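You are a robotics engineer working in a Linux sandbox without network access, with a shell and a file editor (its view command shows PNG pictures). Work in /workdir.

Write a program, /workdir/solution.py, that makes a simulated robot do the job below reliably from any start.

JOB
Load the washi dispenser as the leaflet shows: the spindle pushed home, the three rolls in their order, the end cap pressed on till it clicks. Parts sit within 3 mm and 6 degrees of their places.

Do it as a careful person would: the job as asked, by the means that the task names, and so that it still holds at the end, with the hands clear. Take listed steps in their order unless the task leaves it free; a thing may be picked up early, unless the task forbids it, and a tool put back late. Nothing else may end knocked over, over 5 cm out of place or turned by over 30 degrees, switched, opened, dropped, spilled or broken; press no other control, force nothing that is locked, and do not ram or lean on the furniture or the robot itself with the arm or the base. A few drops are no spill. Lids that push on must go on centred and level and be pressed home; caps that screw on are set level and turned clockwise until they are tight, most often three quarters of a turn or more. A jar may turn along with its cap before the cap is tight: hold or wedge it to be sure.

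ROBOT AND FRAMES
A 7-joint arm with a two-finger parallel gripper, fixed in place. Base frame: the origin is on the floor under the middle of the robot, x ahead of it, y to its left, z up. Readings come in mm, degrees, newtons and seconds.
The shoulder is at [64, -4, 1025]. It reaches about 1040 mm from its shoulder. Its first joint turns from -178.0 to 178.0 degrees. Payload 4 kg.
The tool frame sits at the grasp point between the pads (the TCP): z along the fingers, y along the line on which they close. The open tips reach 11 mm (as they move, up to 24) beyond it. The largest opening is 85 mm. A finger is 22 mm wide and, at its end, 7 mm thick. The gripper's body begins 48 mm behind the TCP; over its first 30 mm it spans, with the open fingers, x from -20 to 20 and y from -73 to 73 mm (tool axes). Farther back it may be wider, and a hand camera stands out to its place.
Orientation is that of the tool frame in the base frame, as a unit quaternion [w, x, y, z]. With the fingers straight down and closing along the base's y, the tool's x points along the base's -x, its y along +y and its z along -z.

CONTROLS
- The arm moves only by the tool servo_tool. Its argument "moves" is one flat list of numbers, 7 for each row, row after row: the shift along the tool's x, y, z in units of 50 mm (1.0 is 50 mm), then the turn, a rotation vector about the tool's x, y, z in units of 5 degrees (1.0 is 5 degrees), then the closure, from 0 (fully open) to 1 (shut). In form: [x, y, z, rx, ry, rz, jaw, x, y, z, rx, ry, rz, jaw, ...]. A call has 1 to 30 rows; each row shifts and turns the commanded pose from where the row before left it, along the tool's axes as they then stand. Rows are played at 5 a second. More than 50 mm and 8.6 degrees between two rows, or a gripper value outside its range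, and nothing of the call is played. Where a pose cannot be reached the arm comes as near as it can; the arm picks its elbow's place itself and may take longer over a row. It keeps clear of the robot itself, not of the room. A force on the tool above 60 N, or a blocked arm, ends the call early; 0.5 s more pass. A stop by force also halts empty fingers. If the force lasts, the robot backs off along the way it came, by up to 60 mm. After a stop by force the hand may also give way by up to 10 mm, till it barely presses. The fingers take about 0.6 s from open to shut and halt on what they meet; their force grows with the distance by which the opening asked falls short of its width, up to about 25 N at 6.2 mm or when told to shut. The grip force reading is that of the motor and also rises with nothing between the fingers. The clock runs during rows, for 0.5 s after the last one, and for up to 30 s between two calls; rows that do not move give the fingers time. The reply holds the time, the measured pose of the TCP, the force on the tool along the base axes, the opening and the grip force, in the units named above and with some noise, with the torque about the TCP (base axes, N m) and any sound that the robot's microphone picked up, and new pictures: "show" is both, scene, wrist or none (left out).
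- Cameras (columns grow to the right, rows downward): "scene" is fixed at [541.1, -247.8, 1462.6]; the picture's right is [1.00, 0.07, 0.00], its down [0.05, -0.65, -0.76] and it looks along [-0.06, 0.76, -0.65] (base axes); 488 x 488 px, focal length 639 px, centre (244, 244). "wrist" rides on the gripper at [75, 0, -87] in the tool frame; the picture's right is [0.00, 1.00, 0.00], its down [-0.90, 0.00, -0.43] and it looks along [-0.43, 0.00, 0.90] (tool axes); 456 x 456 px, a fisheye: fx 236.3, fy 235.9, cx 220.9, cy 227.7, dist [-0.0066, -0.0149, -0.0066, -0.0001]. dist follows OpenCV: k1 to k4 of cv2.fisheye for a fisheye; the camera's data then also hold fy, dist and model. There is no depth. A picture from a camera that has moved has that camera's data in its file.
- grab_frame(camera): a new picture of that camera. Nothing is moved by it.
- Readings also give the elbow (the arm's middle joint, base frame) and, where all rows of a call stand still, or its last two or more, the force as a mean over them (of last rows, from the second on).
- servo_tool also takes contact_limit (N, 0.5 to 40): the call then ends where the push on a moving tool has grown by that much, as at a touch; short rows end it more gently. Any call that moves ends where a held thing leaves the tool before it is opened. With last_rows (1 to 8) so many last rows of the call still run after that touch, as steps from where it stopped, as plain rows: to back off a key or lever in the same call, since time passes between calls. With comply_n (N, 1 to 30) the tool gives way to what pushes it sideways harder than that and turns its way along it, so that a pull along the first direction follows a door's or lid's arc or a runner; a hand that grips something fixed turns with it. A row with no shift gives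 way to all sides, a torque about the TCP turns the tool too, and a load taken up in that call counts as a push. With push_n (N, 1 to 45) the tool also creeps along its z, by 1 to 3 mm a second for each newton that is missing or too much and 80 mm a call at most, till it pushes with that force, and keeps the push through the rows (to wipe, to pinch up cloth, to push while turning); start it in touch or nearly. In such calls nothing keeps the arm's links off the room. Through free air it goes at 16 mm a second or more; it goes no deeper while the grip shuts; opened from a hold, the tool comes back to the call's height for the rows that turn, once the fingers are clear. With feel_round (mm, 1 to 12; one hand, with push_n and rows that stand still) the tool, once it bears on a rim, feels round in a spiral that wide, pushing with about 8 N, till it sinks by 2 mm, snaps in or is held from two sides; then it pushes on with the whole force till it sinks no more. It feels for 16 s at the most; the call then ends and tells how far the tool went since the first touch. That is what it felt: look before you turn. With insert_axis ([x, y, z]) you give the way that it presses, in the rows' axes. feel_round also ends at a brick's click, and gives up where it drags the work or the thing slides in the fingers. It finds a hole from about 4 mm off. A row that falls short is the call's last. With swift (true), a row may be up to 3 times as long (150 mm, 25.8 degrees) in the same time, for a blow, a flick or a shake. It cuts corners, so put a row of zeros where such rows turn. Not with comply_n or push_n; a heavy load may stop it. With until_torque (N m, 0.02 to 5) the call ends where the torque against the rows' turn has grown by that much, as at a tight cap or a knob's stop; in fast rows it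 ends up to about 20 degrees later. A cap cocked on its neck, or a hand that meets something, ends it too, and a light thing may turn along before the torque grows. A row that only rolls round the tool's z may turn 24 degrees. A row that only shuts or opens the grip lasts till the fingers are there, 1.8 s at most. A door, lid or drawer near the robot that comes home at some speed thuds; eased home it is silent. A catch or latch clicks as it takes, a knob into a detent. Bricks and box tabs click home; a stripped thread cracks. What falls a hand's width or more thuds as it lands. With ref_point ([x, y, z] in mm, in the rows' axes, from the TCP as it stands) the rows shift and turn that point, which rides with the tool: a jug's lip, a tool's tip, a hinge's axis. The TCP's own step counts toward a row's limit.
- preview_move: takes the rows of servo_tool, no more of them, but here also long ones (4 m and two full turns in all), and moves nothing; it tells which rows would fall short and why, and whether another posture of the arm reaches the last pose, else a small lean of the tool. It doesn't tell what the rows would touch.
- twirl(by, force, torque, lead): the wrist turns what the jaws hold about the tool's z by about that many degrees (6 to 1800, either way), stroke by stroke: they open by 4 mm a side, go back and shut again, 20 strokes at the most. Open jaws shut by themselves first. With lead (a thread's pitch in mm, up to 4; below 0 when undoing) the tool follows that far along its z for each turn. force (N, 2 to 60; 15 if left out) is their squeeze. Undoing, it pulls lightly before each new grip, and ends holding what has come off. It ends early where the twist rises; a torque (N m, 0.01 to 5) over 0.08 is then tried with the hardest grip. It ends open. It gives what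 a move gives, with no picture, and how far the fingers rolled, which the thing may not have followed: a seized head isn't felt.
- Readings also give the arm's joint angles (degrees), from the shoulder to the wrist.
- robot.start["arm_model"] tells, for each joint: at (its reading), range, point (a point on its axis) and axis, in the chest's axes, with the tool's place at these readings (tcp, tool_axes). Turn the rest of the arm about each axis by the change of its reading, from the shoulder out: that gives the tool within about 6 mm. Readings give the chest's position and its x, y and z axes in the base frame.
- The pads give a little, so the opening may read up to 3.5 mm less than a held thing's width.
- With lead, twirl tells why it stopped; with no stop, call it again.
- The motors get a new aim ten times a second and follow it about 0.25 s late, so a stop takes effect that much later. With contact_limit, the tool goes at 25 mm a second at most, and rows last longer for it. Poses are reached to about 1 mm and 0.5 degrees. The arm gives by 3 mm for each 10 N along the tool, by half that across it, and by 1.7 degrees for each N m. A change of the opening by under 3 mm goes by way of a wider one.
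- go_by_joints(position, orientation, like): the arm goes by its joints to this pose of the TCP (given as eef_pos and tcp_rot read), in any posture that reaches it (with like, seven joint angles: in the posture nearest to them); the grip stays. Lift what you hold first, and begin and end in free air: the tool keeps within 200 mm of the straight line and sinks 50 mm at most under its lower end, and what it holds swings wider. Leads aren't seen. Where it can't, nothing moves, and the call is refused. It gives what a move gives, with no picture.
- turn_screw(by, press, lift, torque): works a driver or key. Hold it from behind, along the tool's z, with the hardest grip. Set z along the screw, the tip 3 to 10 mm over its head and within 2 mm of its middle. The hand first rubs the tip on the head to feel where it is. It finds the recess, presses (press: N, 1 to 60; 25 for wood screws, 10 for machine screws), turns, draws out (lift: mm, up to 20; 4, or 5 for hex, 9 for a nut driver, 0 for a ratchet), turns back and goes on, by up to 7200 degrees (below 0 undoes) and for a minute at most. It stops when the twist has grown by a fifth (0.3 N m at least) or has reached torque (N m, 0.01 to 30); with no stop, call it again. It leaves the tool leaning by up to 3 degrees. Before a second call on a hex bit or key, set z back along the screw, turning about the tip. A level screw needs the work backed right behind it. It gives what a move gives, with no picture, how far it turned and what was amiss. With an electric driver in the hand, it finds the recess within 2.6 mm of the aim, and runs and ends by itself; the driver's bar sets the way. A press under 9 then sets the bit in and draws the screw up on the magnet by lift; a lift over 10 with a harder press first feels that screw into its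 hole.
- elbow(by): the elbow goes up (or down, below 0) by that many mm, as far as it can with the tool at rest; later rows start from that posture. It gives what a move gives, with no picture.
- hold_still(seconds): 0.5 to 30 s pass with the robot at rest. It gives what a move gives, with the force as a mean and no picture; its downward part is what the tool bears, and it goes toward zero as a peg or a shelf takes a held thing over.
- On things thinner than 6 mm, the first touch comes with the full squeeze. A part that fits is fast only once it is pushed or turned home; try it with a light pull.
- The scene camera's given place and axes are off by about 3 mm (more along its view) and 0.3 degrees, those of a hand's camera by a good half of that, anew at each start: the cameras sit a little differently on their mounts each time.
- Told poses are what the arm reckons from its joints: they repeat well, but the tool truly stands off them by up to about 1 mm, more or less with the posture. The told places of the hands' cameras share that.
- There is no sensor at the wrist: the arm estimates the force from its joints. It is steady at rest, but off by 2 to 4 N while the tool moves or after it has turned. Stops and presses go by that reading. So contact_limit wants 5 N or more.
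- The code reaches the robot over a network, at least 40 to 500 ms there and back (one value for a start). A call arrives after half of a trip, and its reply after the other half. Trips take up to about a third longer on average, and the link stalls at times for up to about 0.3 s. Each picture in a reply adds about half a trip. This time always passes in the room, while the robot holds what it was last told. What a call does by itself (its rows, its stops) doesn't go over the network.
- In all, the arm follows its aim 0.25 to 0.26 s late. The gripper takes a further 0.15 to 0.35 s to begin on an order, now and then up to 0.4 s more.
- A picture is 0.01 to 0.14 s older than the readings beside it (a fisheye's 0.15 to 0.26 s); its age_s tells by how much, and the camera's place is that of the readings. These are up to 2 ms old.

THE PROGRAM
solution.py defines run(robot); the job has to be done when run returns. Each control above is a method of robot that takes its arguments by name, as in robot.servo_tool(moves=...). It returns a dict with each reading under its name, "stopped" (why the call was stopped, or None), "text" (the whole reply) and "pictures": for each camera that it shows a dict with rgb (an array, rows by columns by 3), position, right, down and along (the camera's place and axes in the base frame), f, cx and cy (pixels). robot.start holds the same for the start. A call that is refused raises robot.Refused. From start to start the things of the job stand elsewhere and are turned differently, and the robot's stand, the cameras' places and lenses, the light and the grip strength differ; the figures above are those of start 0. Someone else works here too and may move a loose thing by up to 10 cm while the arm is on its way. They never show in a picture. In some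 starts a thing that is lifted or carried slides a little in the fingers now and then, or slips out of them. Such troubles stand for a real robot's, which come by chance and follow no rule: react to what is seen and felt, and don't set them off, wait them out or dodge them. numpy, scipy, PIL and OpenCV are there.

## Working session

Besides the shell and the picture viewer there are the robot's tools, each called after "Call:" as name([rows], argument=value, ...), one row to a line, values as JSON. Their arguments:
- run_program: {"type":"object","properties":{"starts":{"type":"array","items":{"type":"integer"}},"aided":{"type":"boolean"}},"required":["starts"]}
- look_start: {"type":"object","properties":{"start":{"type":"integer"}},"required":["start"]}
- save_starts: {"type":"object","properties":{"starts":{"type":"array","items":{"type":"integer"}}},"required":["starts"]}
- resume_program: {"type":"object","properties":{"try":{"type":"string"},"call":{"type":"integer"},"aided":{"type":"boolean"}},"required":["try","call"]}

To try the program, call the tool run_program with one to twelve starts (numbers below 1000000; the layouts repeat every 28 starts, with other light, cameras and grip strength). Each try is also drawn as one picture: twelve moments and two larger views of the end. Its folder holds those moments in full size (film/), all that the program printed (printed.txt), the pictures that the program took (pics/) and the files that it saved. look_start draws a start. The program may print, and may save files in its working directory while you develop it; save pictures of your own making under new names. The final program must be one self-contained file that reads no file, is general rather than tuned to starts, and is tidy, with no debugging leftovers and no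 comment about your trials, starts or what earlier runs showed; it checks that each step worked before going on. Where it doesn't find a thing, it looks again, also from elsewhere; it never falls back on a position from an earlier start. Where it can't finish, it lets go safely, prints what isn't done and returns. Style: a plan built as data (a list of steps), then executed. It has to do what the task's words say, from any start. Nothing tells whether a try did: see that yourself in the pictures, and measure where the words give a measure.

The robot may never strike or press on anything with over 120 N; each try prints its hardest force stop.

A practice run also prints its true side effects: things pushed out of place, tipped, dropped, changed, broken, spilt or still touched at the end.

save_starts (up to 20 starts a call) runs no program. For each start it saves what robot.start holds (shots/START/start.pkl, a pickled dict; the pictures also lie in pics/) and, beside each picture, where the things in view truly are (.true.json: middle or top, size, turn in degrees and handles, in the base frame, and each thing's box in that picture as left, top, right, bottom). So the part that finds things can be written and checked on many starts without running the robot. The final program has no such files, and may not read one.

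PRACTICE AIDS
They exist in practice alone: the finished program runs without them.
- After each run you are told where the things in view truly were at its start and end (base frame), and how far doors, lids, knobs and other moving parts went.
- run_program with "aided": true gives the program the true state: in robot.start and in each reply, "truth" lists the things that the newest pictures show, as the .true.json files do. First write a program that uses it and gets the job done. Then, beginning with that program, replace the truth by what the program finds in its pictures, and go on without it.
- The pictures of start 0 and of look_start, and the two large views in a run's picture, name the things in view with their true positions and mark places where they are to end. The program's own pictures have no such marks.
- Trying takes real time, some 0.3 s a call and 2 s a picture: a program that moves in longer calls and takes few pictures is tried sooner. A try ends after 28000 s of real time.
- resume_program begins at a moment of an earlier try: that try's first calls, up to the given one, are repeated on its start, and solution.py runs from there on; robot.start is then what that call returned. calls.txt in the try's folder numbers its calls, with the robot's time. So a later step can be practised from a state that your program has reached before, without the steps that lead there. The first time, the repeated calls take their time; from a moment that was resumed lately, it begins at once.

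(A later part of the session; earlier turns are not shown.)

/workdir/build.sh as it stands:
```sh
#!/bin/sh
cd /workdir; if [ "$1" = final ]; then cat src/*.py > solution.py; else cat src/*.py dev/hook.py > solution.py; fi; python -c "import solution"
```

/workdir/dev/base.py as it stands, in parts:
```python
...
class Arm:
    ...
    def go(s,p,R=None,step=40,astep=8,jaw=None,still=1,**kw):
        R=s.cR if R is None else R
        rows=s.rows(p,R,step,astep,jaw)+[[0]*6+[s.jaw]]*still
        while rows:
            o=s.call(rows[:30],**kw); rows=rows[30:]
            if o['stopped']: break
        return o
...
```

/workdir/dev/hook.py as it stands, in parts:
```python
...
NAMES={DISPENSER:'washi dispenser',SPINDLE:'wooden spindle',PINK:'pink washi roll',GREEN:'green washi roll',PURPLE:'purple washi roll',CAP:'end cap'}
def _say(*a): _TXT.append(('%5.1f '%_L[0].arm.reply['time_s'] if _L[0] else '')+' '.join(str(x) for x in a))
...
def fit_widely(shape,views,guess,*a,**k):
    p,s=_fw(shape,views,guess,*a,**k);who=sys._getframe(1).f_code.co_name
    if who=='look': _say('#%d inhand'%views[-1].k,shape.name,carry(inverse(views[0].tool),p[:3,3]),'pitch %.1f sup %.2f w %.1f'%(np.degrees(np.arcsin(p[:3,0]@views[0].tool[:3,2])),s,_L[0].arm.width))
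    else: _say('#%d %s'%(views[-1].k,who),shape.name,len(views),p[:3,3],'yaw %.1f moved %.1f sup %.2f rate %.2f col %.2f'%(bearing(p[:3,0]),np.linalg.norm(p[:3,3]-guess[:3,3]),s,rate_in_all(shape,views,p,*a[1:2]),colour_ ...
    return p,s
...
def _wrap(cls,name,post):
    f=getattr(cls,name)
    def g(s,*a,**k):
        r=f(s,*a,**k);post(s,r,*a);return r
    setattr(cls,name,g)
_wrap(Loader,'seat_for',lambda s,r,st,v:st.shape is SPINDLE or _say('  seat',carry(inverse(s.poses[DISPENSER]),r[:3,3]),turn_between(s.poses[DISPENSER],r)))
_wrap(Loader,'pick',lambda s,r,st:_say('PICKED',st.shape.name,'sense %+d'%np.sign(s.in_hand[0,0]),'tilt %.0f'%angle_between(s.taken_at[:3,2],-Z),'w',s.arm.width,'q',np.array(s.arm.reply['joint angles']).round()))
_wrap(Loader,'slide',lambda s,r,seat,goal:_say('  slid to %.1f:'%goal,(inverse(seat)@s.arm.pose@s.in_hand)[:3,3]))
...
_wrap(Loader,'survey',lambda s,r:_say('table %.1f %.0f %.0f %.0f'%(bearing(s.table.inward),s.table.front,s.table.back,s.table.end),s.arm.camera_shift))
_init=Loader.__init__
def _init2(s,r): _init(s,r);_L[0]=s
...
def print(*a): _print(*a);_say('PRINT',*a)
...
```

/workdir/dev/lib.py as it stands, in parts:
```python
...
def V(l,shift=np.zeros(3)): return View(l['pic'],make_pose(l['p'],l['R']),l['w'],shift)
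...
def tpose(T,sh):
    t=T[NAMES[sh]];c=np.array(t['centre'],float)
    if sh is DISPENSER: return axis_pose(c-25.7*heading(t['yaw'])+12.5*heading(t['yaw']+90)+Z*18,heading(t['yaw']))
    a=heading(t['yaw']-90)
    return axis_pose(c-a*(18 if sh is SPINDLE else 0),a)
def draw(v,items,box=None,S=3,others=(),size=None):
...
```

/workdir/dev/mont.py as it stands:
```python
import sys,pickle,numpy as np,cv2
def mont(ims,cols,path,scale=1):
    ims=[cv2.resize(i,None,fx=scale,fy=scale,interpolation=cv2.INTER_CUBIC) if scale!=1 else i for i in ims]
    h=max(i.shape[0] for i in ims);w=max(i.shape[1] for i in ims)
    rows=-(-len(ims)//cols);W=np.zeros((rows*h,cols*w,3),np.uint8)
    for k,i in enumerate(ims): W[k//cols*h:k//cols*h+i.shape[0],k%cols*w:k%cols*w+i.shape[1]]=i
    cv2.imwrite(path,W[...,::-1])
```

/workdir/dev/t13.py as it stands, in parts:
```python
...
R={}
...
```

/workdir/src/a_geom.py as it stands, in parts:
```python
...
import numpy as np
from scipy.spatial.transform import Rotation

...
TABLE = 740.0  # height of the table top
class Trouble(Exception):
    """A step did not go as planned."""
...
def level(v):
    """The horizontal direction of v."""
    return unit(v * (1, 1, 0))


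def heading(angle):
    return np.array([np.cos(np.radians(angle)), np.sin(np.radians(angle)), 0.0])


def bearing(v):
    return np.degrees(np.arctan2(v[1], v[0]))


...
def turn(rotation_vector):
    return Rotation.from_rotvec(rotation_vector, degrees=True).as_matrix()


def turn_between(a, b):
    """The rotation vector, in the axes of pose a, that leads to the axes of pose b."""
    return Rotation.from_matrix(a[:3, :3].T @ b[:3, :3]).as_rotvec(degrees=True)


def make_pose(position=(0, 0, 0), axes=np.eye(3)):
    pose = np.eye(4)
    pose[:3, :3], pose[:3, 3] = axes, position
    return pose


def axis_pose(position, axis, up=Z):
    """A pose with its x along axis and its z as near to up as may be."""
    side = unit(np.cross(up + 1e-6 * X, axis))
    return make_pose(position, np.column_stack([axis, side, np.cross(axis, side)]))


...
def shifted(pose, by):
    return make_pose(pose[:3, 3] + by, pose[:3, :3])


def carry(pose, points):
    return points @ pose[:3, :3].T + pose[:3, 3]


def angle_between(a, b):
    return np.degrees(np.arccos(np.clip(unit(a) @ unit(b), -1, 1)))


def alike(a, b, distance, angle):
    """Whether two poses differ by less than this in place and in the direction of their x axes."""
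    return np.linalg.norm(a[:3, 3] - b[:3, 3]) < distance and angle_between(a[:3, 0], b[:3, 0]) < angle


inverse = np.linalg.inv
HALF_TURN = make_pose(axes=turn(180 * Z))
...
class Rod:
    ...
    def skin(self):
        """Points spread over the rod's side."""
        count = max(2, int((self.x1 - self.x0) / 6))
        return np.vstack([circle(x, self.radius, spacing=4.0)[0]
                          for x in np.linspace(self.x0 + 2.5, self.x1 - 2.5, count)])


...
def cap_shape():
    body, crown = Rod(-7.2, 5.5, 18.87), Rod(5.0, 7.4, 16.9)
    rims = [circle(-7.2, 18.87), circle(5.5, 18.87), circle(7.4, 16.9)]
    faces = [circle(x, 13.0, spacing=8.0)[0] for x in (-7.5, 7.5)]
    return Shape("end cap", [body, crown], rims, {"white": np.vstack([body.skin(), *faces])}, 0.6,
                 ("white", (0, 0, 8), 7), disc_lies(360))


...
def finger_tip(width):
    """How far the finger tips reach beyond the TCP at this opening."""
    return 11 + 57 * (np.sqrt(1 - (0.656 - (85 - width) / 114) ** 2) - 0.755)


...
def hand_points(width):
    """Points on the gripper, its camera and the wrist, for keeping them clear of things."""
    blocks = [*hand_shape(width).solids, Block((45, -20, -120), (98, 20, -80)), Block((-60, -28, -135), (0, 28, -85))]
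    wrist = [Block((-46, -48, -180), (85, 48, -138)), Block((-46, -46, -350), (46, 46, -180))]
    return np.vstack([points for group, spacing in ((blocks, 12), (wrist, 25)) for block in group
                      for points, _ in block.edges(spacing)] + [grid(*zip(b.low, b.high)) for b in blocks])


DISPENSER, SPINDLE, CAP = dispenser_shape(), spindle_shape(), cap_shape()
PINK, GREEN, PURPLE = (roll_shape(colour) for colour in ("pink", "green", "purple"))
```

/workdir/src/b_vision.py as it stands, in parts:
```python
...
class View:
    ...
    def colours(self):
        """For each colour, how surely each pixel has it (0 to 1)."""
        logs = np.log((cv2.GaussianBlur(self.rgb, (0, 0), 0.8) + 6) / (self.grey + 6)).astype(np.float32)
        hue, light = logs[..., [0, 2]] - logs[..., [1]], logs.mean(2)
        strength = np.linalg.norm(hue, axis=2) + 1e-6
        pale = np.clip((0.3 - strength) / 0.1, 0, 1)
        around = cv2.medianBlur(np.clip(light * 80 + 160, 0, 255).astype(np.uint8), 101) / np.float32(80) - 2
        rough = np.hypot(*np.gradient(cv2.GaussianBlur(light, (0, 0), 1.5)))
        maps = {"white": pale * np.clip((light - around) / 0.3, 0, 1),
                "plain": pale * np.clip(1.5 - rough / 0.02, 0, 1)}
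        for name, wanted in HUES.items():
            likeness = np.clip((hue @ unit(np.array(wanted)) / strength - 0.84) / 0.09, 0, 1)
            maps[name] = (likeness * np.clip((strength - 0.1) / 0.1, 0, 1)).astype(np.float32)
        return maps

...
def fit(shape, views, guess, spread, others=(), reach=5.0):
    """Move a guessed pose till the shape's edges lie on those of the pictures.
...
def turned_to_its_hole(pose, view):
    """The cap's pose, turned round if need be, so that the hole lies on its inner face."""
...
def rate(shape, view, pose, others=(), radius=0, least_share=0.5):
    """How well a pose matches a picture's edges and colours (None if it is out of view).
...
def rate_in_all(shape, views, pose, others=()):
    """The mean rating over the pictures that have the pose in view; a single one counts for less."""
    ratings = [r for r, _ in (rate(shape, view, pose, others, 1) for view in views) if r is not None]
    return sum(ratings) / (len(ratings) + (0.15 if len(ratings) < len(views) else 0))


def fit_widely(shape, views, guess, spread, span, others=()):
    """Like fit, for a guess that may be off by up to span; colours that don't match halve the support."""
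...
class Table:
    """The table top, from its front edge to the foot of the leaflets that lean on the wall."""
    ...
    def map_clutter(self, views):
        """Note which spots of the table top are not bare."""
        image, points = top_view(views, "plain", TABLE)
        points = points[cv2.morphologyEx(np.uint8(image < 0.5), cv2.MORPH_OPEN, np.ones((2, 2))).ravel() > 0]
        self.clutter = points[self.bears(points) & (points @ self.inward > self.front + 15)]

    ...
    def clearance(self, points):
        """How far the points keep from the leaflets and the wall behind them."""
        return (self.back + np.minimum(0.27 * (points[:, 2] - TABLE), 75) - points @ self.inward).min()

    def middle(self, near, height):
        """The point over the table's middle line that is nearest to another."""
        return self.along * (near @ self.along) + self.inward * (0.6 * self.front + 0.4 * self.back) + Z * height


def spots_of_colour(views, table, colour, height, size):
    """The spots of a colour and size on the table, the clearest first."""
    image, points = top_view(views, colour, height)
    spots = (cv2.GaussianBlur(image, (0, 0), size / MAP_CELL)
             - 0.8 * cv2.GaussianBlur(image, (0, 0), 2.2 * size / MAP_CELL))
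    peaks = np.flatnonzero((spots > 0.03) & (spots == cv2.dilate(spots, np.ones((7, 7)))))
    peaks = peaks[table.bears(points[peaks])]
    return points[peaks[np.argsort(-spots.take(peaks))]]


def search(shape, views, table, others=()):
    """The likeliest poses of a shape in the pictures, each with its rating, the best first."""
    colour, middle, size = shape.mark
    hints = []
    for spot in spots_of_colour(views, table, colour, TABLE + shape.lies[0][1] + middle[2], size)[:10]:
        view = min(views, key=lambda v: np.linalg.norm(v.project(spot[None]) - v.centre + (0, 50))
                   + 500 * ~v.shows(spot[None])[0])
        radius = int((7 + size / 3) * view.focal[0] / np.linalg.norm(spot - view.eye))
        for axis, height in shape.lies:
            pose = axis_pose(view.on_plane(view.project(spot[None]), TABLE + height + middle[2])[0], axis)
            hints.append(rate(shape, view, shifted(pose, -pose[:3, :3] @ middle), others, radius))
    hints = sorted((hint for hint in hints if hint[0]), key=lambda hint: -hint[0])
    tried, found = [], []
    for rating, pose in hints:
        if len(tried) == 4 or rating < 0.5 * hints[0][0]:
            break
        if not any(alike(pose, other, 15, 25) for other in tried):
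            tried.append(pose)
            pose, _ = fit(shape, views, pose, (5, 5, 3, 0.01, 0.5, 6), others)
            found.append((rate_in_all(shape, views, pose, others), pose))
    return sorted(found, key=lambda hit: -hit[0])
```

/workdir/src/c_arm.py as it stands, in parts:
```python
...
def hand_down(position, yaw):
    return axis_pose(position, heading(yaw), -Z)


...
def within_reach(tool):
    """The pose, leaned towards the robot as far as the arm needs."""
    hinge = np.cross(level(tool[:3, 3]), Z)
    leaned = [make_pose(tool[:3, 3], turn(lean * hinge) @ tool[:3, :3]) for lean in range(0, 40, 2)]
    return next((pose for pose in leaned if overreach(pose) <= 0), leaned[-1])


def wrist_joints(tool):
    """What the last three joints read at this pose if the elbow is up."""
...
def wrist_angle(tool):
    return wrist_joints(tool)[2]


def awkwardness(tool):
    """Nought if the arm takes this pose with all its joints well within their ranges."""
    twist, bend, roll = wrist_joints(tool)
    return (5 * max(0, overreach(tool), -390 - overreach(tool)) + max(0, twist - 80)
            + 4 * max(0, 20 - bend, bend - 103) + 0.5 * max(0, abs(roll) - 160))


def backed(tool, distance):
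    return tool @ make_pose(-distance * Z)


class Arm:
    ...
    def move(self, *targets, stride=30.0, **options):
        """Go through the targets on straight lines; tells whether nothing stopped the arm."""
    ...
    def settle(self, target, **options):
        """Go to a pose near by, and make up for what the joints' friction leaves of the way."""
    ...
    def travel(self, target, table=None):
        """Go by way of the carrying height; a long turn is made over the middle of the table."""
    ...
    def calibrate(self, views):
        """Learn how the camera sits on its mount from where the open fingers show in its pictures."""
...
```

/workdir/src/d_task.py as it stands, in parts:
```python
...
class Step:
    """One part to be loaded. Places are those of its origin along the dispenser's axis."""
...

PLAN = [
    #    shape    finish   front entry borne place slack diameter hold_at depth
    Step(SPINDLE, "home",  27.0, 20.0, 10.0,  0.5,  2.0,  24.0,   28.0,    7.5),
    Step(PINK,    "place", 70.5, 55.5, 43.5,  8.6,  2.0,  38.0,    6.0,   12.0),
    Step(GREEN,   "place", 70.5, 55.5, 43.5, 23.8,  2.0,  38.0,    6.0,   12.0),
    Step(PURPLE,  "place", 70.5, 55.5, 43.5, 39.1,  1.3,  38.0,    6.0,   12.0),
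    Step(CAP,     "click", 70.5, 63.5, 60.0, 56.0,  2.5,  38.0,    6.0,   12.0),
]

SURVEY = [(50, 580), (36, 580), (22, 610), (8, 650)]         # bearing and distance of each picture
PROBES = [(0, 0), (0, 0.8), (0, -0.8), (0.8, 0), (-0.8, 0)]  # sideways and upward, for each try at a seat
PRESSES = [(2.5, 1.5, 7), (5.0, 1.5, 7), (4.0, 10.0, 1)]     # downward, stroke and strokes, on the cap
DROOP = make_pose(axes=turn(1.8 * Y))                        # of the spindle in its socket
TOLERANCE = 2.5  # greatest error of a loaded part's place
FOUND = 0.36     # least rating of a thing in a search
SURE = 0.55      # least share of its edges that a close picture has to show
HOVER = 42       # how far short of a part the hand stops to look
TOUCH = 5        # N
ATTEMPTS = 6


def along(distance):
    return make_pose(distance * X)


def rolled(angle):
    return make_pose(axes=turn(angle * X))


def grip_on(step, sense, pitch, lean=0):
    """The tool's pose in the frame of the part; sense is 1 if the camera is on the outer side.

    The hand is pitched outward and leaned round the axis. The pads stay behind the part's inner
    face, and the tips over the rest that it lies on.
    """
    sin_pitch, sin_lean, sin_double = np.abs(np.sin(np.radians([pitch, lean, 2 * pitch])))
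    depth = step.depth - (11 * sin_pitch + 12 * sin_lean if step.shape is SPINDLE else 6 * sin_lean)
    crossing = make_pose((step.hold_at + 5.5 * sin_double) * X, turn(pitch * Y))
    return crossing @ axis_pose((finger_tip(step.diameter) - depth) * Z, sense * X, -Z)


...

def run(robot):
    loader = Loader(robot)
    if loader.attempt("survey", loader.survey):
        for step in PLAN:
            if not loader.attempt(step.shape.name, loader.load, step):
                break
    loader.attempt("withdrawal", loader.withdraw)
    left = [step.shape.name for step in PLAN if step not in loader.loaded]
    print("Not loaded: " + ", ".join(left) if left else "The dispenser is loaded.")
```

View /workdir/v/a.png

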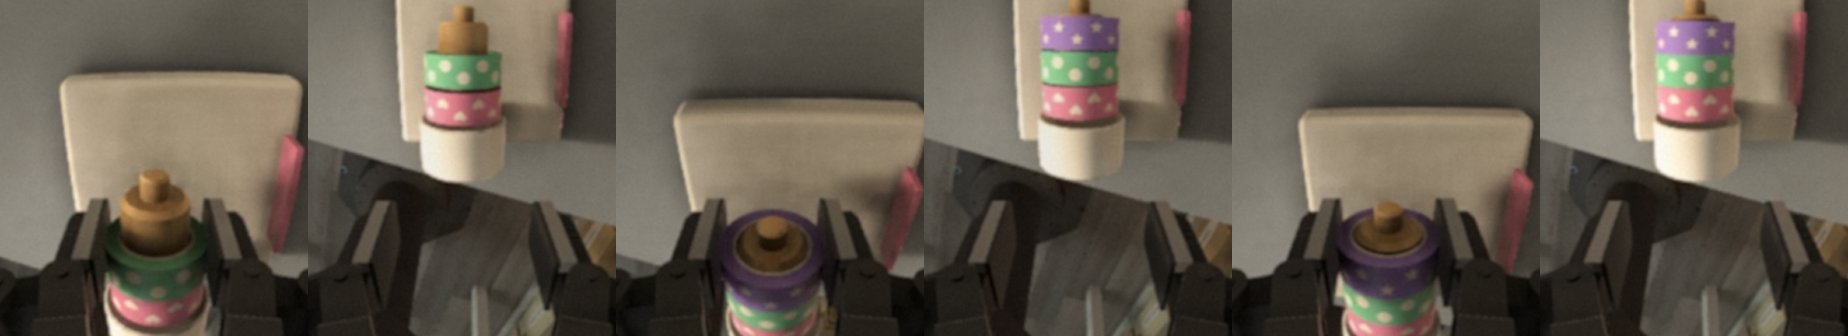

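```bash
cd /workdir && python - <<'E'
s=open('src/a_geom.py').read()
s=s.replace('''rims, {"white": np.vstack([body.skin(), *faces])}, 0.6,''','''rims, {"pale": np.vstack([body.skin(), *faces])}, 0.6,''')
s=s.replace("from scipy.spatial.transform import Rotation","from scipy.spatial import KDTree\nfrom scipy.spatial.transform import Rotation")
open('src/a_geom.py','w').write(s)
s=open('src/b_vision.py').read()
s=s.replace('''        maps = {"white": pale * np.clip((light - around) / 0.3, 0, 1),
''','''        maps = {"pale": pale * np.clip((light + 1.0) / 0.4, 0, 1),
                "white": pale * np.clip((light - around) / 0.3, 0, 1),
''')
s=s.replace("(rate(shape, view, pose, others, 1) for view in views)","(rate(shape, view, pose, others, 1, 0.4) for view in views)")
s=s.replace("if len(tried) == 4 or","if len(tried) == 6 or").replace("alike(pose, other, 15, 25)","alike(pose, other, 7, 25)")
s=s.replace('''            pose, _ = fit(shape, views, pose, (5, 5, 3, 0.01, 0.5, 6), others)
''','''            pose, _ = fit(shape, views, pose, (5, 5, 3, 0.01, 6 if lying(pose) else 0.5, 6), others)
''')
s=s.replace('''def spots_of_colour(''','''def lying(pose):
    """Whether a part's axis is far from level."""
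    return abs(pose[2, 0]) > 0.35


def spots_of_colour(''')
open('src/b_vision.py','w').write(s)

s=open('src/d_task.py').read()
a=s.index('PLAN = [');b=s.index('def run(robot)')
s=s[:a]+'''PLAN = [
    #    shape    finish   front entry borne place slack diameter hold_at depth
    Step(SPINDLE, "home",  27.0, 20.0, 10.0,  0.5,  2.0,  24.0,   28.0,    7.5),
    Step(PINK,    "place", 70.5, 55.5, 43.5,  8.2,  2.5,  38.0,    6.0,   12.0),
    Step(GREEN,   "place", 70.5, 55.5, 43.5, 23.4,  2.5,  38.0,    6.0,   12.0),
    Step(PURPLE,  "place", 70.5, 55.5, 43.5, 38.8,  1.5,  38.0,    6.0,   12.0),
    Step(CAP,     "click", 70.5, 63.5, 60.5, 56.0,  2.5,  38.0,    6.0,   12.0),
]

SURVEY = [(50, 580), (36, 580), (22, 610), (8, 650)]         # bearing and distance of each picture
PROBES = [(0, 0), (0, -0.8), (0, 0.8), (0.8, 0), (-0.8, 0)]  # sideways and upward, for each try at a seat
PRESSES = [(5.0, 1.5, 7), (9.0, 1.5, 8), (7.0, 11.0, 1)]     # downward, stroke and strokes, on the cap
DROOP = make_pose(-0.4 * Z, turn(1.8 * Y))                   # of the spindle in its socket
TOLERANCE = 2.5  # greatest error of a loaded part's place
LIKELY = 0.22    # least rating for which a spot is worth a close look
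SURE = 0.55      # least support of a fit in close pictures
HOVER = 42       # how far short of a part the hand stops to look
GAP = 14         # how much wider than a part the fingers open
TOUCH = 5        # N
ATTEMPTS = 8


def along(distance):
    return make_pose(distance * X)


def rolled(angle):
    return make_pose(axes=turn(angle * X))


def load_on(socket, steps):
    """The parts of these steps, each with its pose on the dispenser."""
    return [(step.shape, socket @ DROOP @ along(step.place)) for step in steps]


def grip_on(step, sense, pitch, lean=0):
    """The tool's pose in the frame of the part; sense is 1 if the camera is on the outer side.

    The hand is pitched outward and leaned round the axis. The pads stay behind the part's inner
    face, and the tips over what it lies on.
    """
    sin_pitch, sin_lean, sin_double = np.abs(np.sin(np.radians([pitch, lean, 2 * pitch])))
    depth = step.depth - (11 * sin_pitch + 12 * sin_lean if step.shape is SPINDLE else 6 * sin_lean)
    crossing = make_pose((step.hold_at + 5.5 * sin_double) * X, turn(pitch * Y))
    return crossing @ axis_pose((finger_tip(step.diameter) - depth) * Z, sense * X, -Z)


def suits_loading(step, grip):
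    """Whether the hand stands about upright on the part, and can press the cap with its pads clear."""
    crossing = grip[0, 3] - grip[2, 3] * grip[0, 2] / grip[2, 2]
    return abs(grip[0, 2]) < 0.45 and (step.finish != "click" or 2 < crossing < 13)


class Loader:
    def __init__(self, robot):
        self.arm = Arm(robot)
        self.table = None
        self.poses = {}      # where each thing was last seen
        self.refuted = []    # (shape, pose) where a close look showed that it is not
        self.overview = []   # two pictures of the dispenser as it stands now
        self.loaded = []     # the steps that are done
        self.held = None     # the step of the part in the hand
        self.in_hand = None  # that part's pose in the tool frame
        self.borne = False   # whether the dispenser would bear it

    # ------------------------------------------------------------ finding things

    def still_held(self):
        return self.held is not None and self.arm.width > self.held.diameter - 5

    def look(self, measure=True):
        """Take a picture, and measure in it how a held part sits in the fingers."""
        view = self.arm.look()
        if self.held:
            shape = self.held.shape
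            if not self.still_held():
                raise Trouble("it slipped out of the fingers")
            if measure:
                pose, support = fit_widely(shape, [view], view.tool @ self.in_hand, (3, 0.5, 3, 0.01, 4, 0.7),
                                           (12, 0, 12, 0, 20, 0), self.others(shape))
                if support < 0.5:
                    raise Trouble("it is not to be made out in the fingers")
                self.in_hand = inverse(view.tool) @ pose
            view.covers.append((shape, view.tool @ self.in_hand))
        return view

    def others(self, shape):
        """The things known to stand on the table or to be loaded, but for this one."""
        return [(other, pose) for other, pose in self.poses.items() if other is not shape]

    def put(self, shape, pose):
        """Note where a thing is; what is loaded goes with the dispenser."""
        self.poses[shape] = pose
        if shape is DISPENSER:
            self.poses.update(load_on(pose, self.loaded))

    def survey(self):
        """Look along the table, keeping off its far end, and find what is on it."""
        views = []
        for azimuth, distance in SURVEY:
            place = heading(azimuth) * distance + Z * (TABLE + 210)
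            if len(views) > 2:
                table = Table(views)
                place += table.along * max(0, table.end + 110 - place @ table.along)
            self.arm.travel(within_reach(hand_down(place, azimuth + 90)))
            views.append(self.look())
        self.arm.calibrate(views)
        self.table = Table(views)
        for shape in [DISPENSER] + [step.shape for step in PLAN]:
            self.search_for(shape, views)

    def search_for(self, shape, views):
        """Note the likeliest place of a thing; a place counts for less each time that it was refuted."""
        def chance(hit):
            return hit[0] * 0.7 ** sum(s is shape and alike(pose, hit[1], 25, 181) for s, pose in self.refuted)

        best = max(search(shape, views, self.table), key=chance, default=None)
        if best and chance(best) > LIKELY:
            self.put(shape, best[1])

    def find(self, shape):
        """Look along the whole table for a thing whose place isn't known, from two sides."""
        table = self.table
        for side, height in ((1, 190), (-1, 230)):
            if shape in self.poses:
                return
            views = []
            for offset in np.linspace(max(table.end + 160, -450), 220, 6)[::-side]:
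                place = table.middle(table.along * offset, TABLE + height)
                place -= table.inward * max(0, np.hypot(*place[:2]) - 740)
                self.arm.travel(within_reach(hand_down(place, bearing(side * table.along))), table)
                views.append(self.look())
            table.map_clutter(views)
            self.search_for(shape, views)
        if shape not in self.poses:
            raise Trouble(f"the {shape.name} is nowhere to be seen")

    def measure(self, shape, views, guess, load):
        """The pose of a thing near a guess, or None; a part may also lean on something."""
        others = load_on(guess, load)
        if shape is DISPENSER:
            pose, support = fit_widely(shape, views, guess, (5, 5, 1.5, 0.01, 0.01, 5), (4, 4, 0, 0, 0, 0), others)
        else:
            pose, support = fit_widely(shape, views, guess, (5, 5, 3, 0.01, 1, 5), (4, 4, 8, 0, 0, 0))
            if support < 0.75:
                leaning, more = fit_widely(shape, views, guess, (4, 4, 4, 0.01, 8, 8), (4, 4, 4, 0, 20, 20))
                if more - 0.1 > support:
                    pose, support = leaning, more - 0.1
        if support > SURE and rate_in_all(shape, views, pose, others) > 0.36:
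            return turned_to_its_hole(pose, views[-1]) if shape is CAP else pose
        return None

    def follow(self, shape, views, load=()):
        """Measure a thing in close pictures, or else search the last for it; tells whether it was found."""
        last = self.poses.pop(shape)

        def guesses():
            yield last
            yield from (pose for rating, pose in search(shape, views[-1:], self.table)[:3] if rating > LIKELY)

        for guess in guesses():
            pose = self.measure(shape, views, guess, load)
            if pose is not None:
                self.put(shape, pose)
                return True
        self.refuted.append((shape, last))
        return False

    def view_dispenser(self, load):
        """Measure the dispenser, with the parts of these steps on it, from above and from the side."""
        arm, views, points = self.arm, [], hand_points(self.arm.opening)
        for _ in range(8):
            self.find(DISPENSER)
            socket = self.poses[DISPENSER]
            tools = [socket @ hand_down(28 * X + (CARRY - socket[2, 3]) * Z - 53 * heading(yaw), yaw)
                     for yaw in (0, 180)]
            tool = min(tools, key=lambda t: self.strain(t, points) + 0.2 * abs(wrist_angle(t) - arm.wrist))
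            if views:
                tool = shifted(views[0].tool, -75 * np.sign(socket[:3, 1] @ self.table.inward) * socket[:3, 1])
            tool = within_reach(tool)
            room = self.table.clearance(carry(tool, points))
            arm.travel(shifted(tool, self.table.inward * min(0, room - 20)), self.table)
            views.append(self.look())
            if not self.follow(DISPENSER, views, load) or not alike(socket, self.poses[DISPENSER], 15, 10):
                views = []
            if len(views) == 2:
                self.overview = views
                return
        raise Trouble("the dispenser could not be made out clearly")

    def dispenser_stays(self, view):
        """Whether a picture shows the dispenser where it was measured; if not, the overview is void."""
        socket = self.poses[DISPENSER]
        pose, support = fit_widely(DISPENSER, [view], socket, (5, 5, 0.3, 0.01, 0.01, 5), (8, 0, 0, 0, 0, 0),
                                   load_on(socket, self.loaded))
        if support < 0.5 or not alike(pose, socket, 2.5, 2):
            self.overview = []
        return bool(self.overview)

    def seat_for(self, step, views):
        """The frame along whose axis the part goes in: the socket's, or that of the loaded spindle."""
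        socket = self.poses[DISPENSER]
        if step.shape is SPINDLE:
            return socket
        pose, support = fit(SPINDLE, views, socket @ DROOP, (0.3, 0.3, 0.1, 0.01, 0.2, 1), self.others(SPINDLE), 3)
        return pose if support > 0.4 else socket @ DROOP

    def inspect(self, step):
        """The pose in which a part sits on the dispenser; None if it isn't there."""
        self.view_dispenser(self.loaded + [step])
        axis, others = self.poses[DISPENSER] @ DROOP, self.others(step.shape)
        for x in np.arange(step.place, step.entry, 12):
            pose, support = fit_widely(step.shape, self.overview, axis @ along(x), (5, 0.5, 1, 0.01, 1, 1),
                                       (4, 0, 0, 0, 0, 0), others)
            if support > 0.5:
                return pose
        return None

    # ------------------------------------------------------------ choosing poses of the hand

    def strain(self, tool, points, obstacles=()):
        """Nought if the hand at this pose is well within reach and clear of the things round it."""
        points = carry(tool, points)
        gap = min((shape.distance(carry(inverse(pose), points)) for shape, pose in obstacles
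                   if np.linalg.norm(pose[:3, 3] - tool[:3, 3]) < 320), default=50)
        return (8 * max(0, 8 - gap) + 1.5 * max(0, 20 - self.table.clearance(points)) + awkwardness(tool)
                + 20 * max(0, TABLE + 2 - points[:, 2].min()))

    def low_strain(self, tool, points, obstacles, clutter):
        """The same for a hand that comes down to the table itself, where rests and other things lie."""
        placed = carry(tool, points)
        over = placed[np.isfinite(clutter.query(placed[:, :2], distance_upper_bound=6)[0])]
        return (self.strain(tool, points, obstacles) + 1.5 * (TABLE + 30 - over[:, 2].min(initial=TABLE + 30))
                + max(0, self.table.end + 20 - (placed @ self.table.along).min())
                + 0.03 * abs(wrist_angle(tool) - self.arm.wrist))

    def lean_at_seat(self, step, grip):
        """The cost of loading a part that is held so, and the best lean of the hand for it."""
        socket, points = self.poses[DISPENSER], hand_points(step.diameter + GAP)
        loose = [(s.shape, self.poses[s.shape]) for s in PLAN[PLAN.index(step) + 1:] if s.shape in self.poses]
        return min((abs(lean) + max(self.strain(socket @ along(x) @ rolled(lean) @ grip, points, loose)
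                                    for x in (step.front, step.place)), lean) for lean in range(-18, 19, 6))

    def upright_grips(self, step):
        """The ways to take a part whose axis is level: (cost, tool's pose, the same in the part's frame)."""
        pose, obstacles = self.poses[step.shape], self.others(step.shape)
        ways = [pose, pose @ HALF_TURN] if step.finish == "place" else [pose]
        points = hand_points(step.diameter + GAP)
        for sense, pitch in product((1, -1), range(-15, 16, 5)):
            at_seat, _ = self.lean_at_seat(step, grip_on(step, sense, pitch))
            for way, lean in product(ways, range(-20, 21, 4)):
                grip = grip_on(step, sense, pitch, lean)
                tool = axis_pose(way[:3, 3], way[:3, 0]) @ rolled(lean) @ grip
                turning = (abs(wrist_angle(tool) - self.arm.wrist)
                           + abs(wrist_angle(tool) - wrist_angle(self.poses[DISPENSER] @ grip)))
                cost = at_seat + self.strain(tool, points, obstacles) + abs(lean) + 2 * abs(pitch)
                yield cost + 0.03 * turning, tool, grip

    def slanting_grips(self, step):
        """The ways to take a part that has fallen over, slanting so that it can be stood up."""
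        pose, obstacles = self.poses[step.shape], self.others(step.shape)
        flip = np.eye(4) if pose[2, 0] > 0 else HALF_TURN
        points, clutter = hand_points(step.diameter + GAP), self.table.clutter
        clutter = KDTree(clutter[np.linalg.norm((clutter - pose[:3, 3])[:, :2], axis=1) > 34, :2])
        for pitch, lean in product(range(15, 46, 5), range(0, 360, 15)):
            grip = flip @ grip_on(step, 1, pitch)
            tool = axis_pose(pose[:3, 3], pose[:3, 0], X) @ rolled(lean) @ grip
            cost = self.low_strain(tool, points, obstacles, clutter) + 2 * max(0, pitch - 40)
            yield cost + 0.5 * angle_between(tool[:3, 2], -Z), tool, grip

    def places_to_stand(self):
        """The ways to stand the held part on a bare spot of the table: (cost, the part's pose)."""
        step, table = self.held, self.table
        points, clutter = hand_points(step.diameter + GAP), KDTree(table.clutter[:, :2])
        spots = [table.along * offset + table.inward * (table.front + depth) + Z * (TABLE + step.diameter / 2)
                 for offset, depth in product(np.arange(table.end + 160, 200, 25), (70, 100, 130, 160))]
        spots = [(max(0, 65 - clutter.query(spot[:2])[0]) + 0.03 * np.linalg.norm(spot - self.arm.pose[:3, 3]), spot)
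                 for spot in spots]
        for (cost, spot), angle in product(sorted(spots, key=cost_of)[:30], range(0, 360, 20)):
            pose = axis_pose(spot, heading(angle)) @ along(-step.hold_at)
            cost += self.low_strain(pose @ inverse(self.in_hand), points, self.others(step.shape), clutter)
            yield cost + 10 * abs(heading(angle) @ table.along), pose

    # ------------------------------------------------------------ taking and leaving a part

    def take(self, step, tool, grip):
        """Go in along the fingers from just short of a part, and shut them on it."""
        arm, hover = self.arm, backed(tool, HOVER)
        arm.go(hover)
        if not arm.move(tool, stride=5, contact_limit=10) and not alike(arm.pose, tool, 3, 5):
            arm.move(hover)
            raise Trouble("the fingers met something on the way down")
        arm.grip(0)
        if abs(arm.width - step.diameter + 0.6) > 2.5:
            arm.grip(step.diameter + GAP)
            arm.move(hover)
            raise Trouble("the fingers missed it")
        self.held, self.in_hand = step, inverse(grip)

    def pick(self, step):
        """Go over a part, measure it from high up and from close by, and lift it off the table."""
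        arm, close = self.arm, False
        for _ in range(8):
            self.find(DISPENSER)
            self.find(step.shape)
            grips = self.slanting_grips if lying(self.poses[step.shape]) else self.upright_grips
            _, tool, grip = min(grips(step), key=cost_of)
            hover = backed(tool, HOVER)
            if close and alike(arm.aim, hover, 10, 20):
                self.take(step, tool, grip)
                del self.poses[step.shape]
                arm.go(shifted(backed(tool, 20), 15 * Z), stride=15)
                return
            close = alike(arm.aim, shifted(hover, Z * (arm.aim[2, 3] - hover[2, 3])), 25, 20)
            if close:
                arm.go(hover, stride=20)
            else:
                arm.travel(within_reach(shifted(hover, Z * (CARRY - hover[2, 3]))), self.table)
            close &= self.follow(step.shape, [self.look()])
        raise Trouble("it could not be made out clearly")

    def retake(self, step, pose):
        """Grip a part that sits on the dispenser."""
        options = []
        for sense, pitch in product((1, -1), range(-15, 16, 5)):
            grip = grip_on(step, sense, pitch)
            cost, lean = self.lean_at_seat(step, grip)
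            tool = pose @ rolled(lean) @ grip
            options.append((cost + 2 * abs(pitch) + 0.05 * abs(wrist_angle(tool) - self.arm.wrist), tool, grip))
        _, tool, grip = min(options, key=cost_of)
        self.arm.travel(backed(tool, HOVER), self.table)
        self.take(step, tool, grip)
        self.borne = True

    def release(self):
        self.arm.grip(self.held.diameter + GAP)
        self.held, self.borne = None, False
        self.arm.go(backed(self.arm.aim, HOVER), stride=15)

    def set_down(self):
        """Stand the held part on the table with its axis level."""
        _, pose = min(self.places_to_stand(), key=cost_of)
        tool = pose @ inverse(self.in_hand)
        self.arm.travel(shifted(tool, 25 * Z), self.table)
        self.arm.move(shifted(tool, -3 * Z), stride=2.5, contact_limit=TOUCH)
        if self.still_held():
            self.put(self.held.shape, pose)
        self.release()

    def empty_hand(self):
        if self.held:
            self.arm.grip(0)
            if self.still_held() and not self.borne:
                self.set_down()
            else:
                self.release()

    # ------------------------------------------------------------ loading a part

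    def depth_of_held(self, seat):
        return (inverse(seat) @ self.arm.pose @ self.in_hand)[0, 3]

    def line_up(self, step, probe):
        """Bring the held part just short of its seat; returns the seat, or None if the dispenser has moved."""
        arm, views = self.arm, []
        if not self.overview:
            self.view_dispenser(self.loaded)
        seat = self.seat_for(step, self.overview)

        def tool_at(x):
            cost, lean = self.lean_at_seat(step, inverse(self.in_hand))
            if cost > 80 or not suits_loading(step, inverse(self.in_hand)):
                raise Trouble("it sits badly in the fingers")
            return seat @ make_pose((x, *probe)) @ rolled(lean) @ inverse(self.in_hand)

        arm.travel(shifted(tool_at(step.front), 52 * Z), self.table)
        views.append(self.look())
        if not self.dispenser_stays(views[-1]):
            return None
        arm.move(shifted(tool_at(step.front), 45 * Z))
        arrived = arm.move(tool_at(step.front), stride=5, contact_limit=10)
        views.append(self.look())
        if not (self.dispenser_stays(views[-1]) and arrived):
            return None
        socket = self.measure(DISPENSER, self.overview + views, self.poses[DISPENSER], self.loaded)
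        if socket is not None:
            self.put(DISPENSER, socket)
            seat = self.seat_for(step, self.overview + views)
        start = tool_at(step.entry + 4)
        arm.move(start, stride=3, contact_limit=10)
        arm.settle(start, contact_limit=10)
        return seat

    def slide(self, seat, goal):
        """Slide the held part along its seat to goal, or as far as it goes; returns how far that is."""
        before, depth = np.inf, self.depth_of_held(seat)
        while depth > goal + 0.5 and before - depth > 1 and self.still_held():
            self.arm.move(shifted(self.arm.aim, seat[:3, 0] * (goal - depth)), stride=1.5, contact_limit=TOUCH)
            before, depth = depth, self.depth_of_held(seat)
        return depth

    def insert(self, step):
        """Feed the held part in till its seat bears it, watching that it doesn't push the dispenser along."""
        arm = self.arm
        for probe in PROBES:
            seat = self.line_up(step, probe)
            if seat is None:
                seat = self.line_up(step, probe)
            if seat is None:
                continue
            if all(self.slide(seat, goal) < goal + 2 and self.dispenser_stays(self.look(measure=False))
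                   for goal in sorted({step.entry - 5, step.borne - 2}, reverse=True)):
                self.borne = True
                arm.move(shifted(arm.aim, -seat[:3, 1:3] @ probe))
                return seat
            arm.move(shifted(arm.aim, seat[:3, 0] * (step.front - self.depth_of_held(seat))), stride=4)
        raise Trouble("it would not go in")

    def clicked(self):
        return any("snap" in sound or "click" in sound for sound in self.arm.sounds)

    def press(self, seat):
        """Press the cap till it clicks; bearing down on it keeps the dispenser from sliding away."""
        arm = self.arm
        for downward, stroke, strokes in PRESSES:
            if self.clicked() or not self.still_held():
                return
            arm.move(shifted(arm.aim, -downward * Z), stride=2.5)
            for _ in range(strokes):
                if not self.clicked():
                    arm.move(shifted(arm.aim, -stroke * seat[:3, 0]))
            lag = (arm.pose[:3, 3] - arm.aim[:3, 3]) @ seat[:3, 0]
            arm.move(shifted(arm.aim, lag * seat[:3, 0] + downward * Z))

    def load(self, step):
        """Load a part from the table, or push it on if it is on the dispenser already, and check it."""
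        self.arm.opening = step.diameter + GAP
        pose = None if self.overview and step.shape in self.poses else self.inspect(step)
        if pose is None:
            self.pick(step)
            if not suits_loading(step, inverse(self.in_hand)):
                self.look()
                self.set_down()
                self.pick(step)
            self.arm.sounds.clear()
            seat, slack = self.insert(step), step.slack
        else:
            self.retake(step, pose)
            seat, slack = self.poses[DISPENSER] @ DROOP, TOLERANCE
        self.slide(seat, step.place - {"home": 4, "place": 0, "click": 1}[step.finish])
        if step.finish == "click":
            self.press(seat)
        self.release()
        self.check(step, slack)
        self.loaded.append(step)
        self.put(DISPENSER, self.poses[DISPENSER])

    def check(self, step, slack):
        pose = self.inspect(step)
        if pose is None:
            raise Trouble("it did not stay on the dispenser")
        error = carry(inverse(self.poses[DISPENSER]), pose[:3, 3])[0] - step.place
        if abs(error) > slack:
            raise Trouble(f"it is {error:.1f} mm off its place")
        if step.finish == "click" and not self.clicked():
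            raise Trouble("it has not clicked")

    def withdraw(self):
        self.arm.go(within_reach(shifted(self.arm.aim, Z * (CARRY + 60 - self.arm.aim[2, 3]))))

    def attempt(self, name, action, *arguments):
        """Try an action, each time with an empty hand, till it works; tells whether it did."""
        for _ in range(ATTEMPTS):
            try:
                self.empty_hand()
                action(*arguments)
                return True
            except Trouble as trouble:
                print(f"{name}: {trouble}")
        return False


'''+s[b:]
s=s.replace('''def along(distance):''','''def cost_of(option):
    return option[0]


def along(distance):''')
open('src/d_task.py','w').write(s)

s=open('dev/hook.py').read()
s=s.replace("'tilt %.0f'%angle_between(s.taken_at[:3,2],-Z)","'tilt %.0f'%angle_between(s.arm.pose[:3,2],-Z),'pred',np.array(wrist_joints(s.arm.pose)).round()")
s=s.replace("*a[1:2])","*a[2:3])")
s=s.replace("_init=Loader.__init__","_wrap(Loader,'set_down',lambda s,r:_say('SETDOWN',s.arm.pose[:3,3],'tilt %.0f'%angle_between(s.arm.pose[:3,2],-Z),'q',np.array(s.arm.reply['joint angles']).round()))\n_init=Loader.__init__")
open('dev/hook.py','w').write(s)
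E
./build.sh; cd dev; python t13.py '01[04]*' | grep -v True; cat > t14.py <<'E'
from lib import *
SH={s.name:s for s in NAMES};R={}
for f in sorted(glob.glob(f'/workdir/runs/{sys.argv[1]}/log.pkl')):
    L=pickle.load(open(f,'rb'))
    for k,a in enumerate(L):
        if not a['held'] or a['tag'] not in('insert','line_up','push','finish') or (k%3 and 'start13' in f): continue
        v=V(a,a['shift']);v.covers.append((SH[a['held']],v.tool@a['in_hand']));D=a['poses']['dispenser']
        p,s=fit_widely(DISPENSER,[v],D,(5,5,.3,.01,.01,5),(8,0,0,0,0,0),load_on(D,PLAN[:a['n']]))
        e=carry(inverse(D),p[:3,3]);an=turn_between(D,p)[2];key=(int(np.sign(a['in_hand'][0,0])),a['tag'] in('push','finish'))
        R.setdefault(key,[]).append([*e[:2],an,s])
        if s<.55 or np.linalg.norm(e)>1.8 or abs(an)>1.5: print(f[14:-8],k,a['held'],key,e,'%.1f %.2f'%(an,s),carry(inverse(D),tpose(a['truth'],DISPENSER)[:3,3]))
for k,r in R.items(): print(k,len(r),np.mean(r,0),np.std(r,0),np.min(r,0)[3])
E
python t14.py '01[04]*'
```

```text
('cap', -1, False)       4 diff [0.39 0.27 0.4  0.81 0.8 ] sd [0.32 0.23 1.2 ] min [0.7  0.67]
('cap', 1, False)        5 diff [-0.03 -0.01 -0.16  0.92  0.66] sd [0.33 0.52 0.19] min [0.88 0.57]
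('roll', -1, False)      16 diff [-0.15  0.14  0.08  0.88  0.95] sd [0.49 0.39 0.56] min [0.82 0.87]
('roll', 1, False)       9 diff [0.29 0.01 0.28 0.87 0.95] sd [0.37 0.3  0.46] min [0.84 0.87]
('spindle', -1, False)   36 diff [ 0.71 -0.02 -0.26  0.82  0.99] sd [0.43 0.32 0.42] min [0.7  0.96]
('spindle', 1, False)    3 diff [ 0.08 -0.22  0.21  0.83  0.99] sd [0.62 0.22 0.44] min [0.82 0.99]
014_start3 24 green roll (-1, True) [4.56 1.42 0.02] 7.0 0.28 [-37.86  -5.05  -0.54]
(1, False) 17 [-1.05  0.03 -0.11  0.91] [0.21 0.26 0.11 0.06] 0.7916666666666666
(1, True) 12 [-0.57  0.01 -0.21  0.85] [0.42 0.14 0.11 0.04] 0.7957446808510639
(-1, True) 28 [0.59 0.08 0.24 0.79] [0.86 0.33 1.31 0.11] 0.28
(-1, False) 37 [ 0.43  0.06 -0.12  0.81] [0.36 0.22 0.11 0.04] 0.7086614173228346
```

```bash
cd /workdir/dev && cat > t15.py <<'E'
from lib import *
SH={s.name:s for s in NAMES};ims=[]
for f in sorted(glob.glob(f'/workdir/runs/{sys.argv[1]}/log.pkl')):
    L=pickle.load(open(f,'rb'));g=None;out=[]
    for k,(a,b) in enumerate(zip(L,L[1:])):
        if a['held']!='end cap' or 'dispenser' not in b['poses']: continue
        if g is None: g=a['in_hand']
        v=V(a,a['shift']);T=tpose(a['truth'],DISPENSER);oth=[(SH[n],p) for n,p in a['poses'].items()]
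        h,s=fit_widely(CAP,[v],v.tool@g,(3,.5,3,.01,4,.7),(12,0,12,0,20,0),oth)
        e=(h[:3,3]-a['truth']['end cap']['centre'])@T[:3,:3]-carry(inverse(T),b['poses']['dispenser'][:3,3])
        out.append('%s p%.1f s%.2f'%(e.round(1),np.degrees(np.arcsin(h[:3,0]@v.tool[:3,2])),s))
        if a['tag'] in('insert','line_up') and g[0,0]<0: ims.append(draw(v,[(CAP,h)],size=55,S=4))
    if out: print(f[14:-8],int(np.sign(g[0,0])),*out[:4])
mont(ims[:4],4,'../v/a.png')
E
python t15.py '01[04]*'
```

```text
010_start0 1 [ 0.3 -0.3  0.2] p10.7 s0.91 [ 0.1 -0.3  0.4] p10.8 s0.90 [ 0.4 -0.8 -0.2] p10.6 s0.92
010_start19 -1 [ 1.   0.2 -0.1] p1.0 s0.88 [ 1.8 -0.1 -0.6] p1.0 s0.87 [ 0.8 -0.1  1.8] p-5.0 s0.76
010_start26 -1 [ 0.9  0.  -0.4] p0.2 s0.86 [ 0.8 -0.4 -1. ] p-0.2 s0.83 [ 0.3  0.2 -0.6] p1.0 s0.85
014_start1 1 [ 0.2  0.5 -0.4] p1.4 s0.91 [ 0.1  0.4 -0.4] p1.4 s0.88 [-0.1  0.6  0. ] p1.7 s0.88
014_start2 -1 [ 0.5  0.7 -0.8] p0.4 s0.83 [ 0.8  0.9 -0.8] p0.4 s0.88 [-0.1  0.4  1.4] p-5.9 s0.70
014_start4 -1 [ 1.5  1.6 -0.3] p-0.0 s0.90 [ 1.1  1.3 -0.8] p-0.1 s0.92 [ 0.5  0.5 -1. ] p-0.3 s0.92
014_start5 1 [ 0.3 -0.5  0.4] p-2.1 s0.95 [0.2 0.2 0.4] p-2.3 s0.94 [-0.2  0.1 -0.3] p-2.1 s0.93 [-0.1 -0.3  0.2] p-2.2 s0.94
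```

View /workdir/v/a.png

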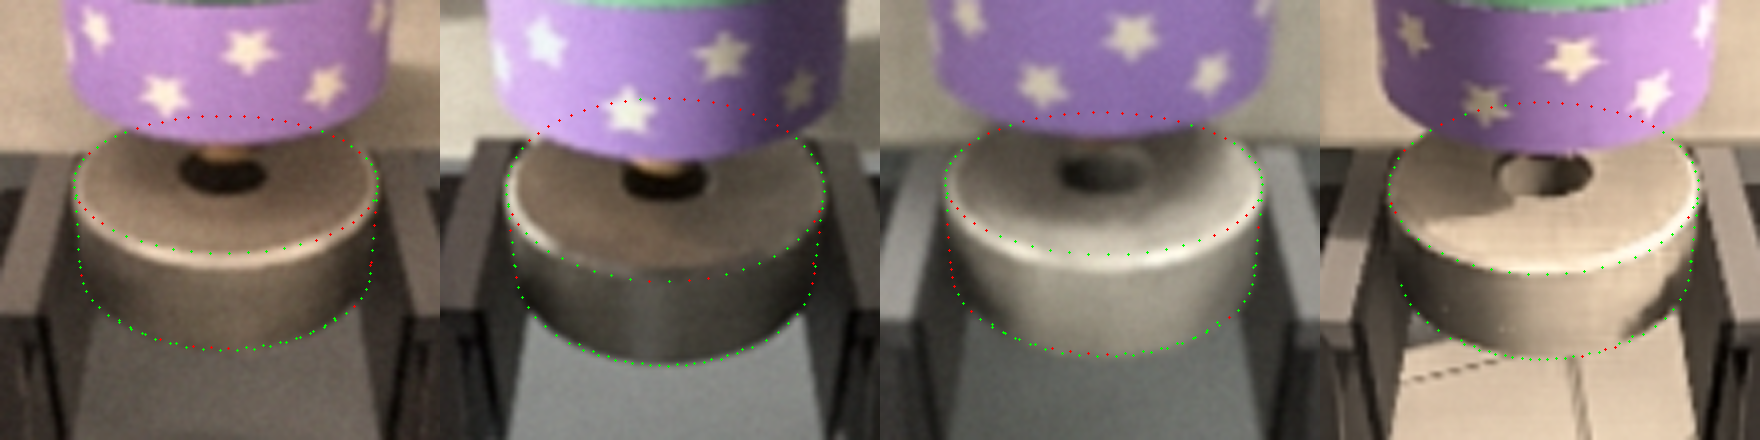

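```bash
cd /workdir && sed -i 's/rims = \[circle(-7.2, 18.87), circle(5.5, 18.87), circle(7.4, 16.9)\]/rims = [circle(-7.0, 18.87), circle(5.5, 18.87), circle(7.4, 16.9), circle(-7.5, 5.4, spacing=1.2)]/' src/a_geom.py && cd dev && python t15.py '01[04]*'
```

```text
010_start0 1 [ 0.3 -0.3  0.3] p10.7 s0.94 [ 0.2 -0.3  0.6] p10.9 s0.91 [ 0.5 -0.8  0.1] p10.7 s0.93
010_start19 -1 [0.7 0.2 0.3] p0.8 s0.84 [ 1.4 -0.1 -0.3] p0.8 s0.82 [ 0.5 -0.1  1. ] p1.6 s0.82
010_start26 -1 [ 0.6  0.  -0.2] p0.0 s0.86 [ 0.4 -0.4 -0.7] p-0.3 s0.84 [ 0.2  0.2 -0.4] p0.5 s0.86
014_start1 1 [ 0.3  0.5 -0.2] p1.5 s0.93 [ 0.2  0.4 -0.2] p1.5 s0.92 [0.  0.6 0.3] p1.8 s0.87
014_start2 -1 [ 0.1  0.7 -0.5] p0.2 s0.79 [ 0.4  0.9 -0.4] p0.2 s0.82 [0.3 0.6 0.1] p0.1 s0.76
014_start4 -1 [1.2 1.6 0. ] p-0.2 s0.86 [ 0.7  1.3 -0.4] p-0.3 s0.86 [ 0.3  0.5 -0.7] p-0.8 s0.91
014_start5 1 [ 0.4 -0.5  0.6] p-1.9 s0.94 [0.4 0.2 0.6] p-2.1 s0.95 [-0.   0.1 -0.1] p-1.9 s0.92 [ 0.  -0.3  0.3] p-2.1 s0.93
```

View /workdir/v/a.png

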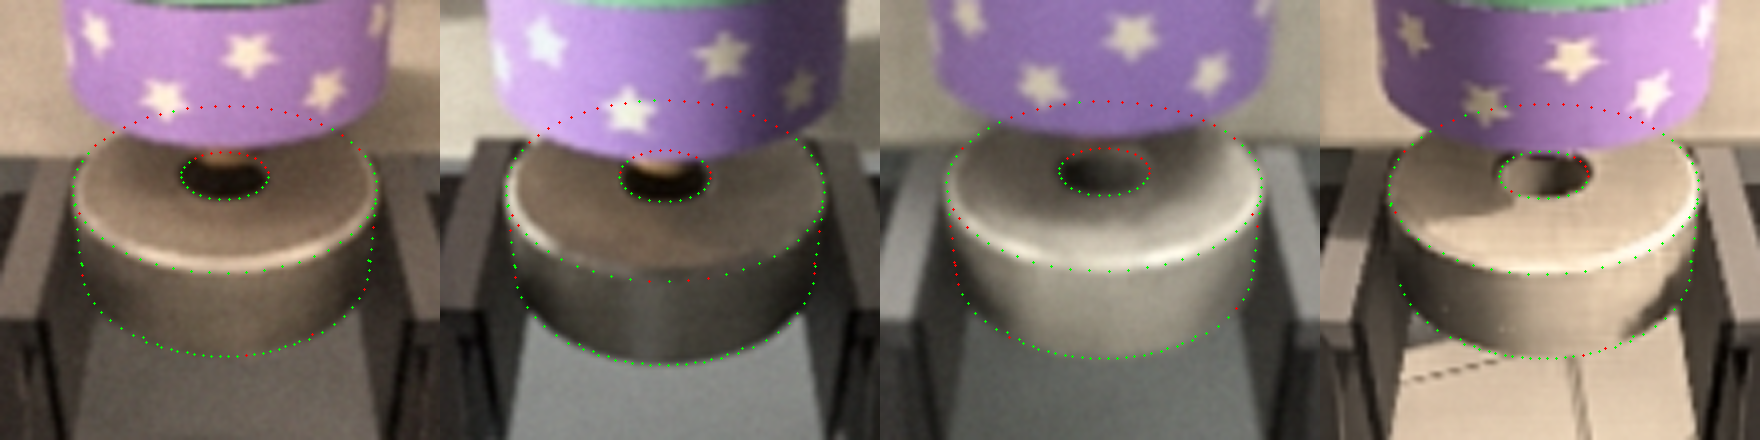

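```bash
cd /workdir && ./build.sh && echo ok
```

```text
ok
```

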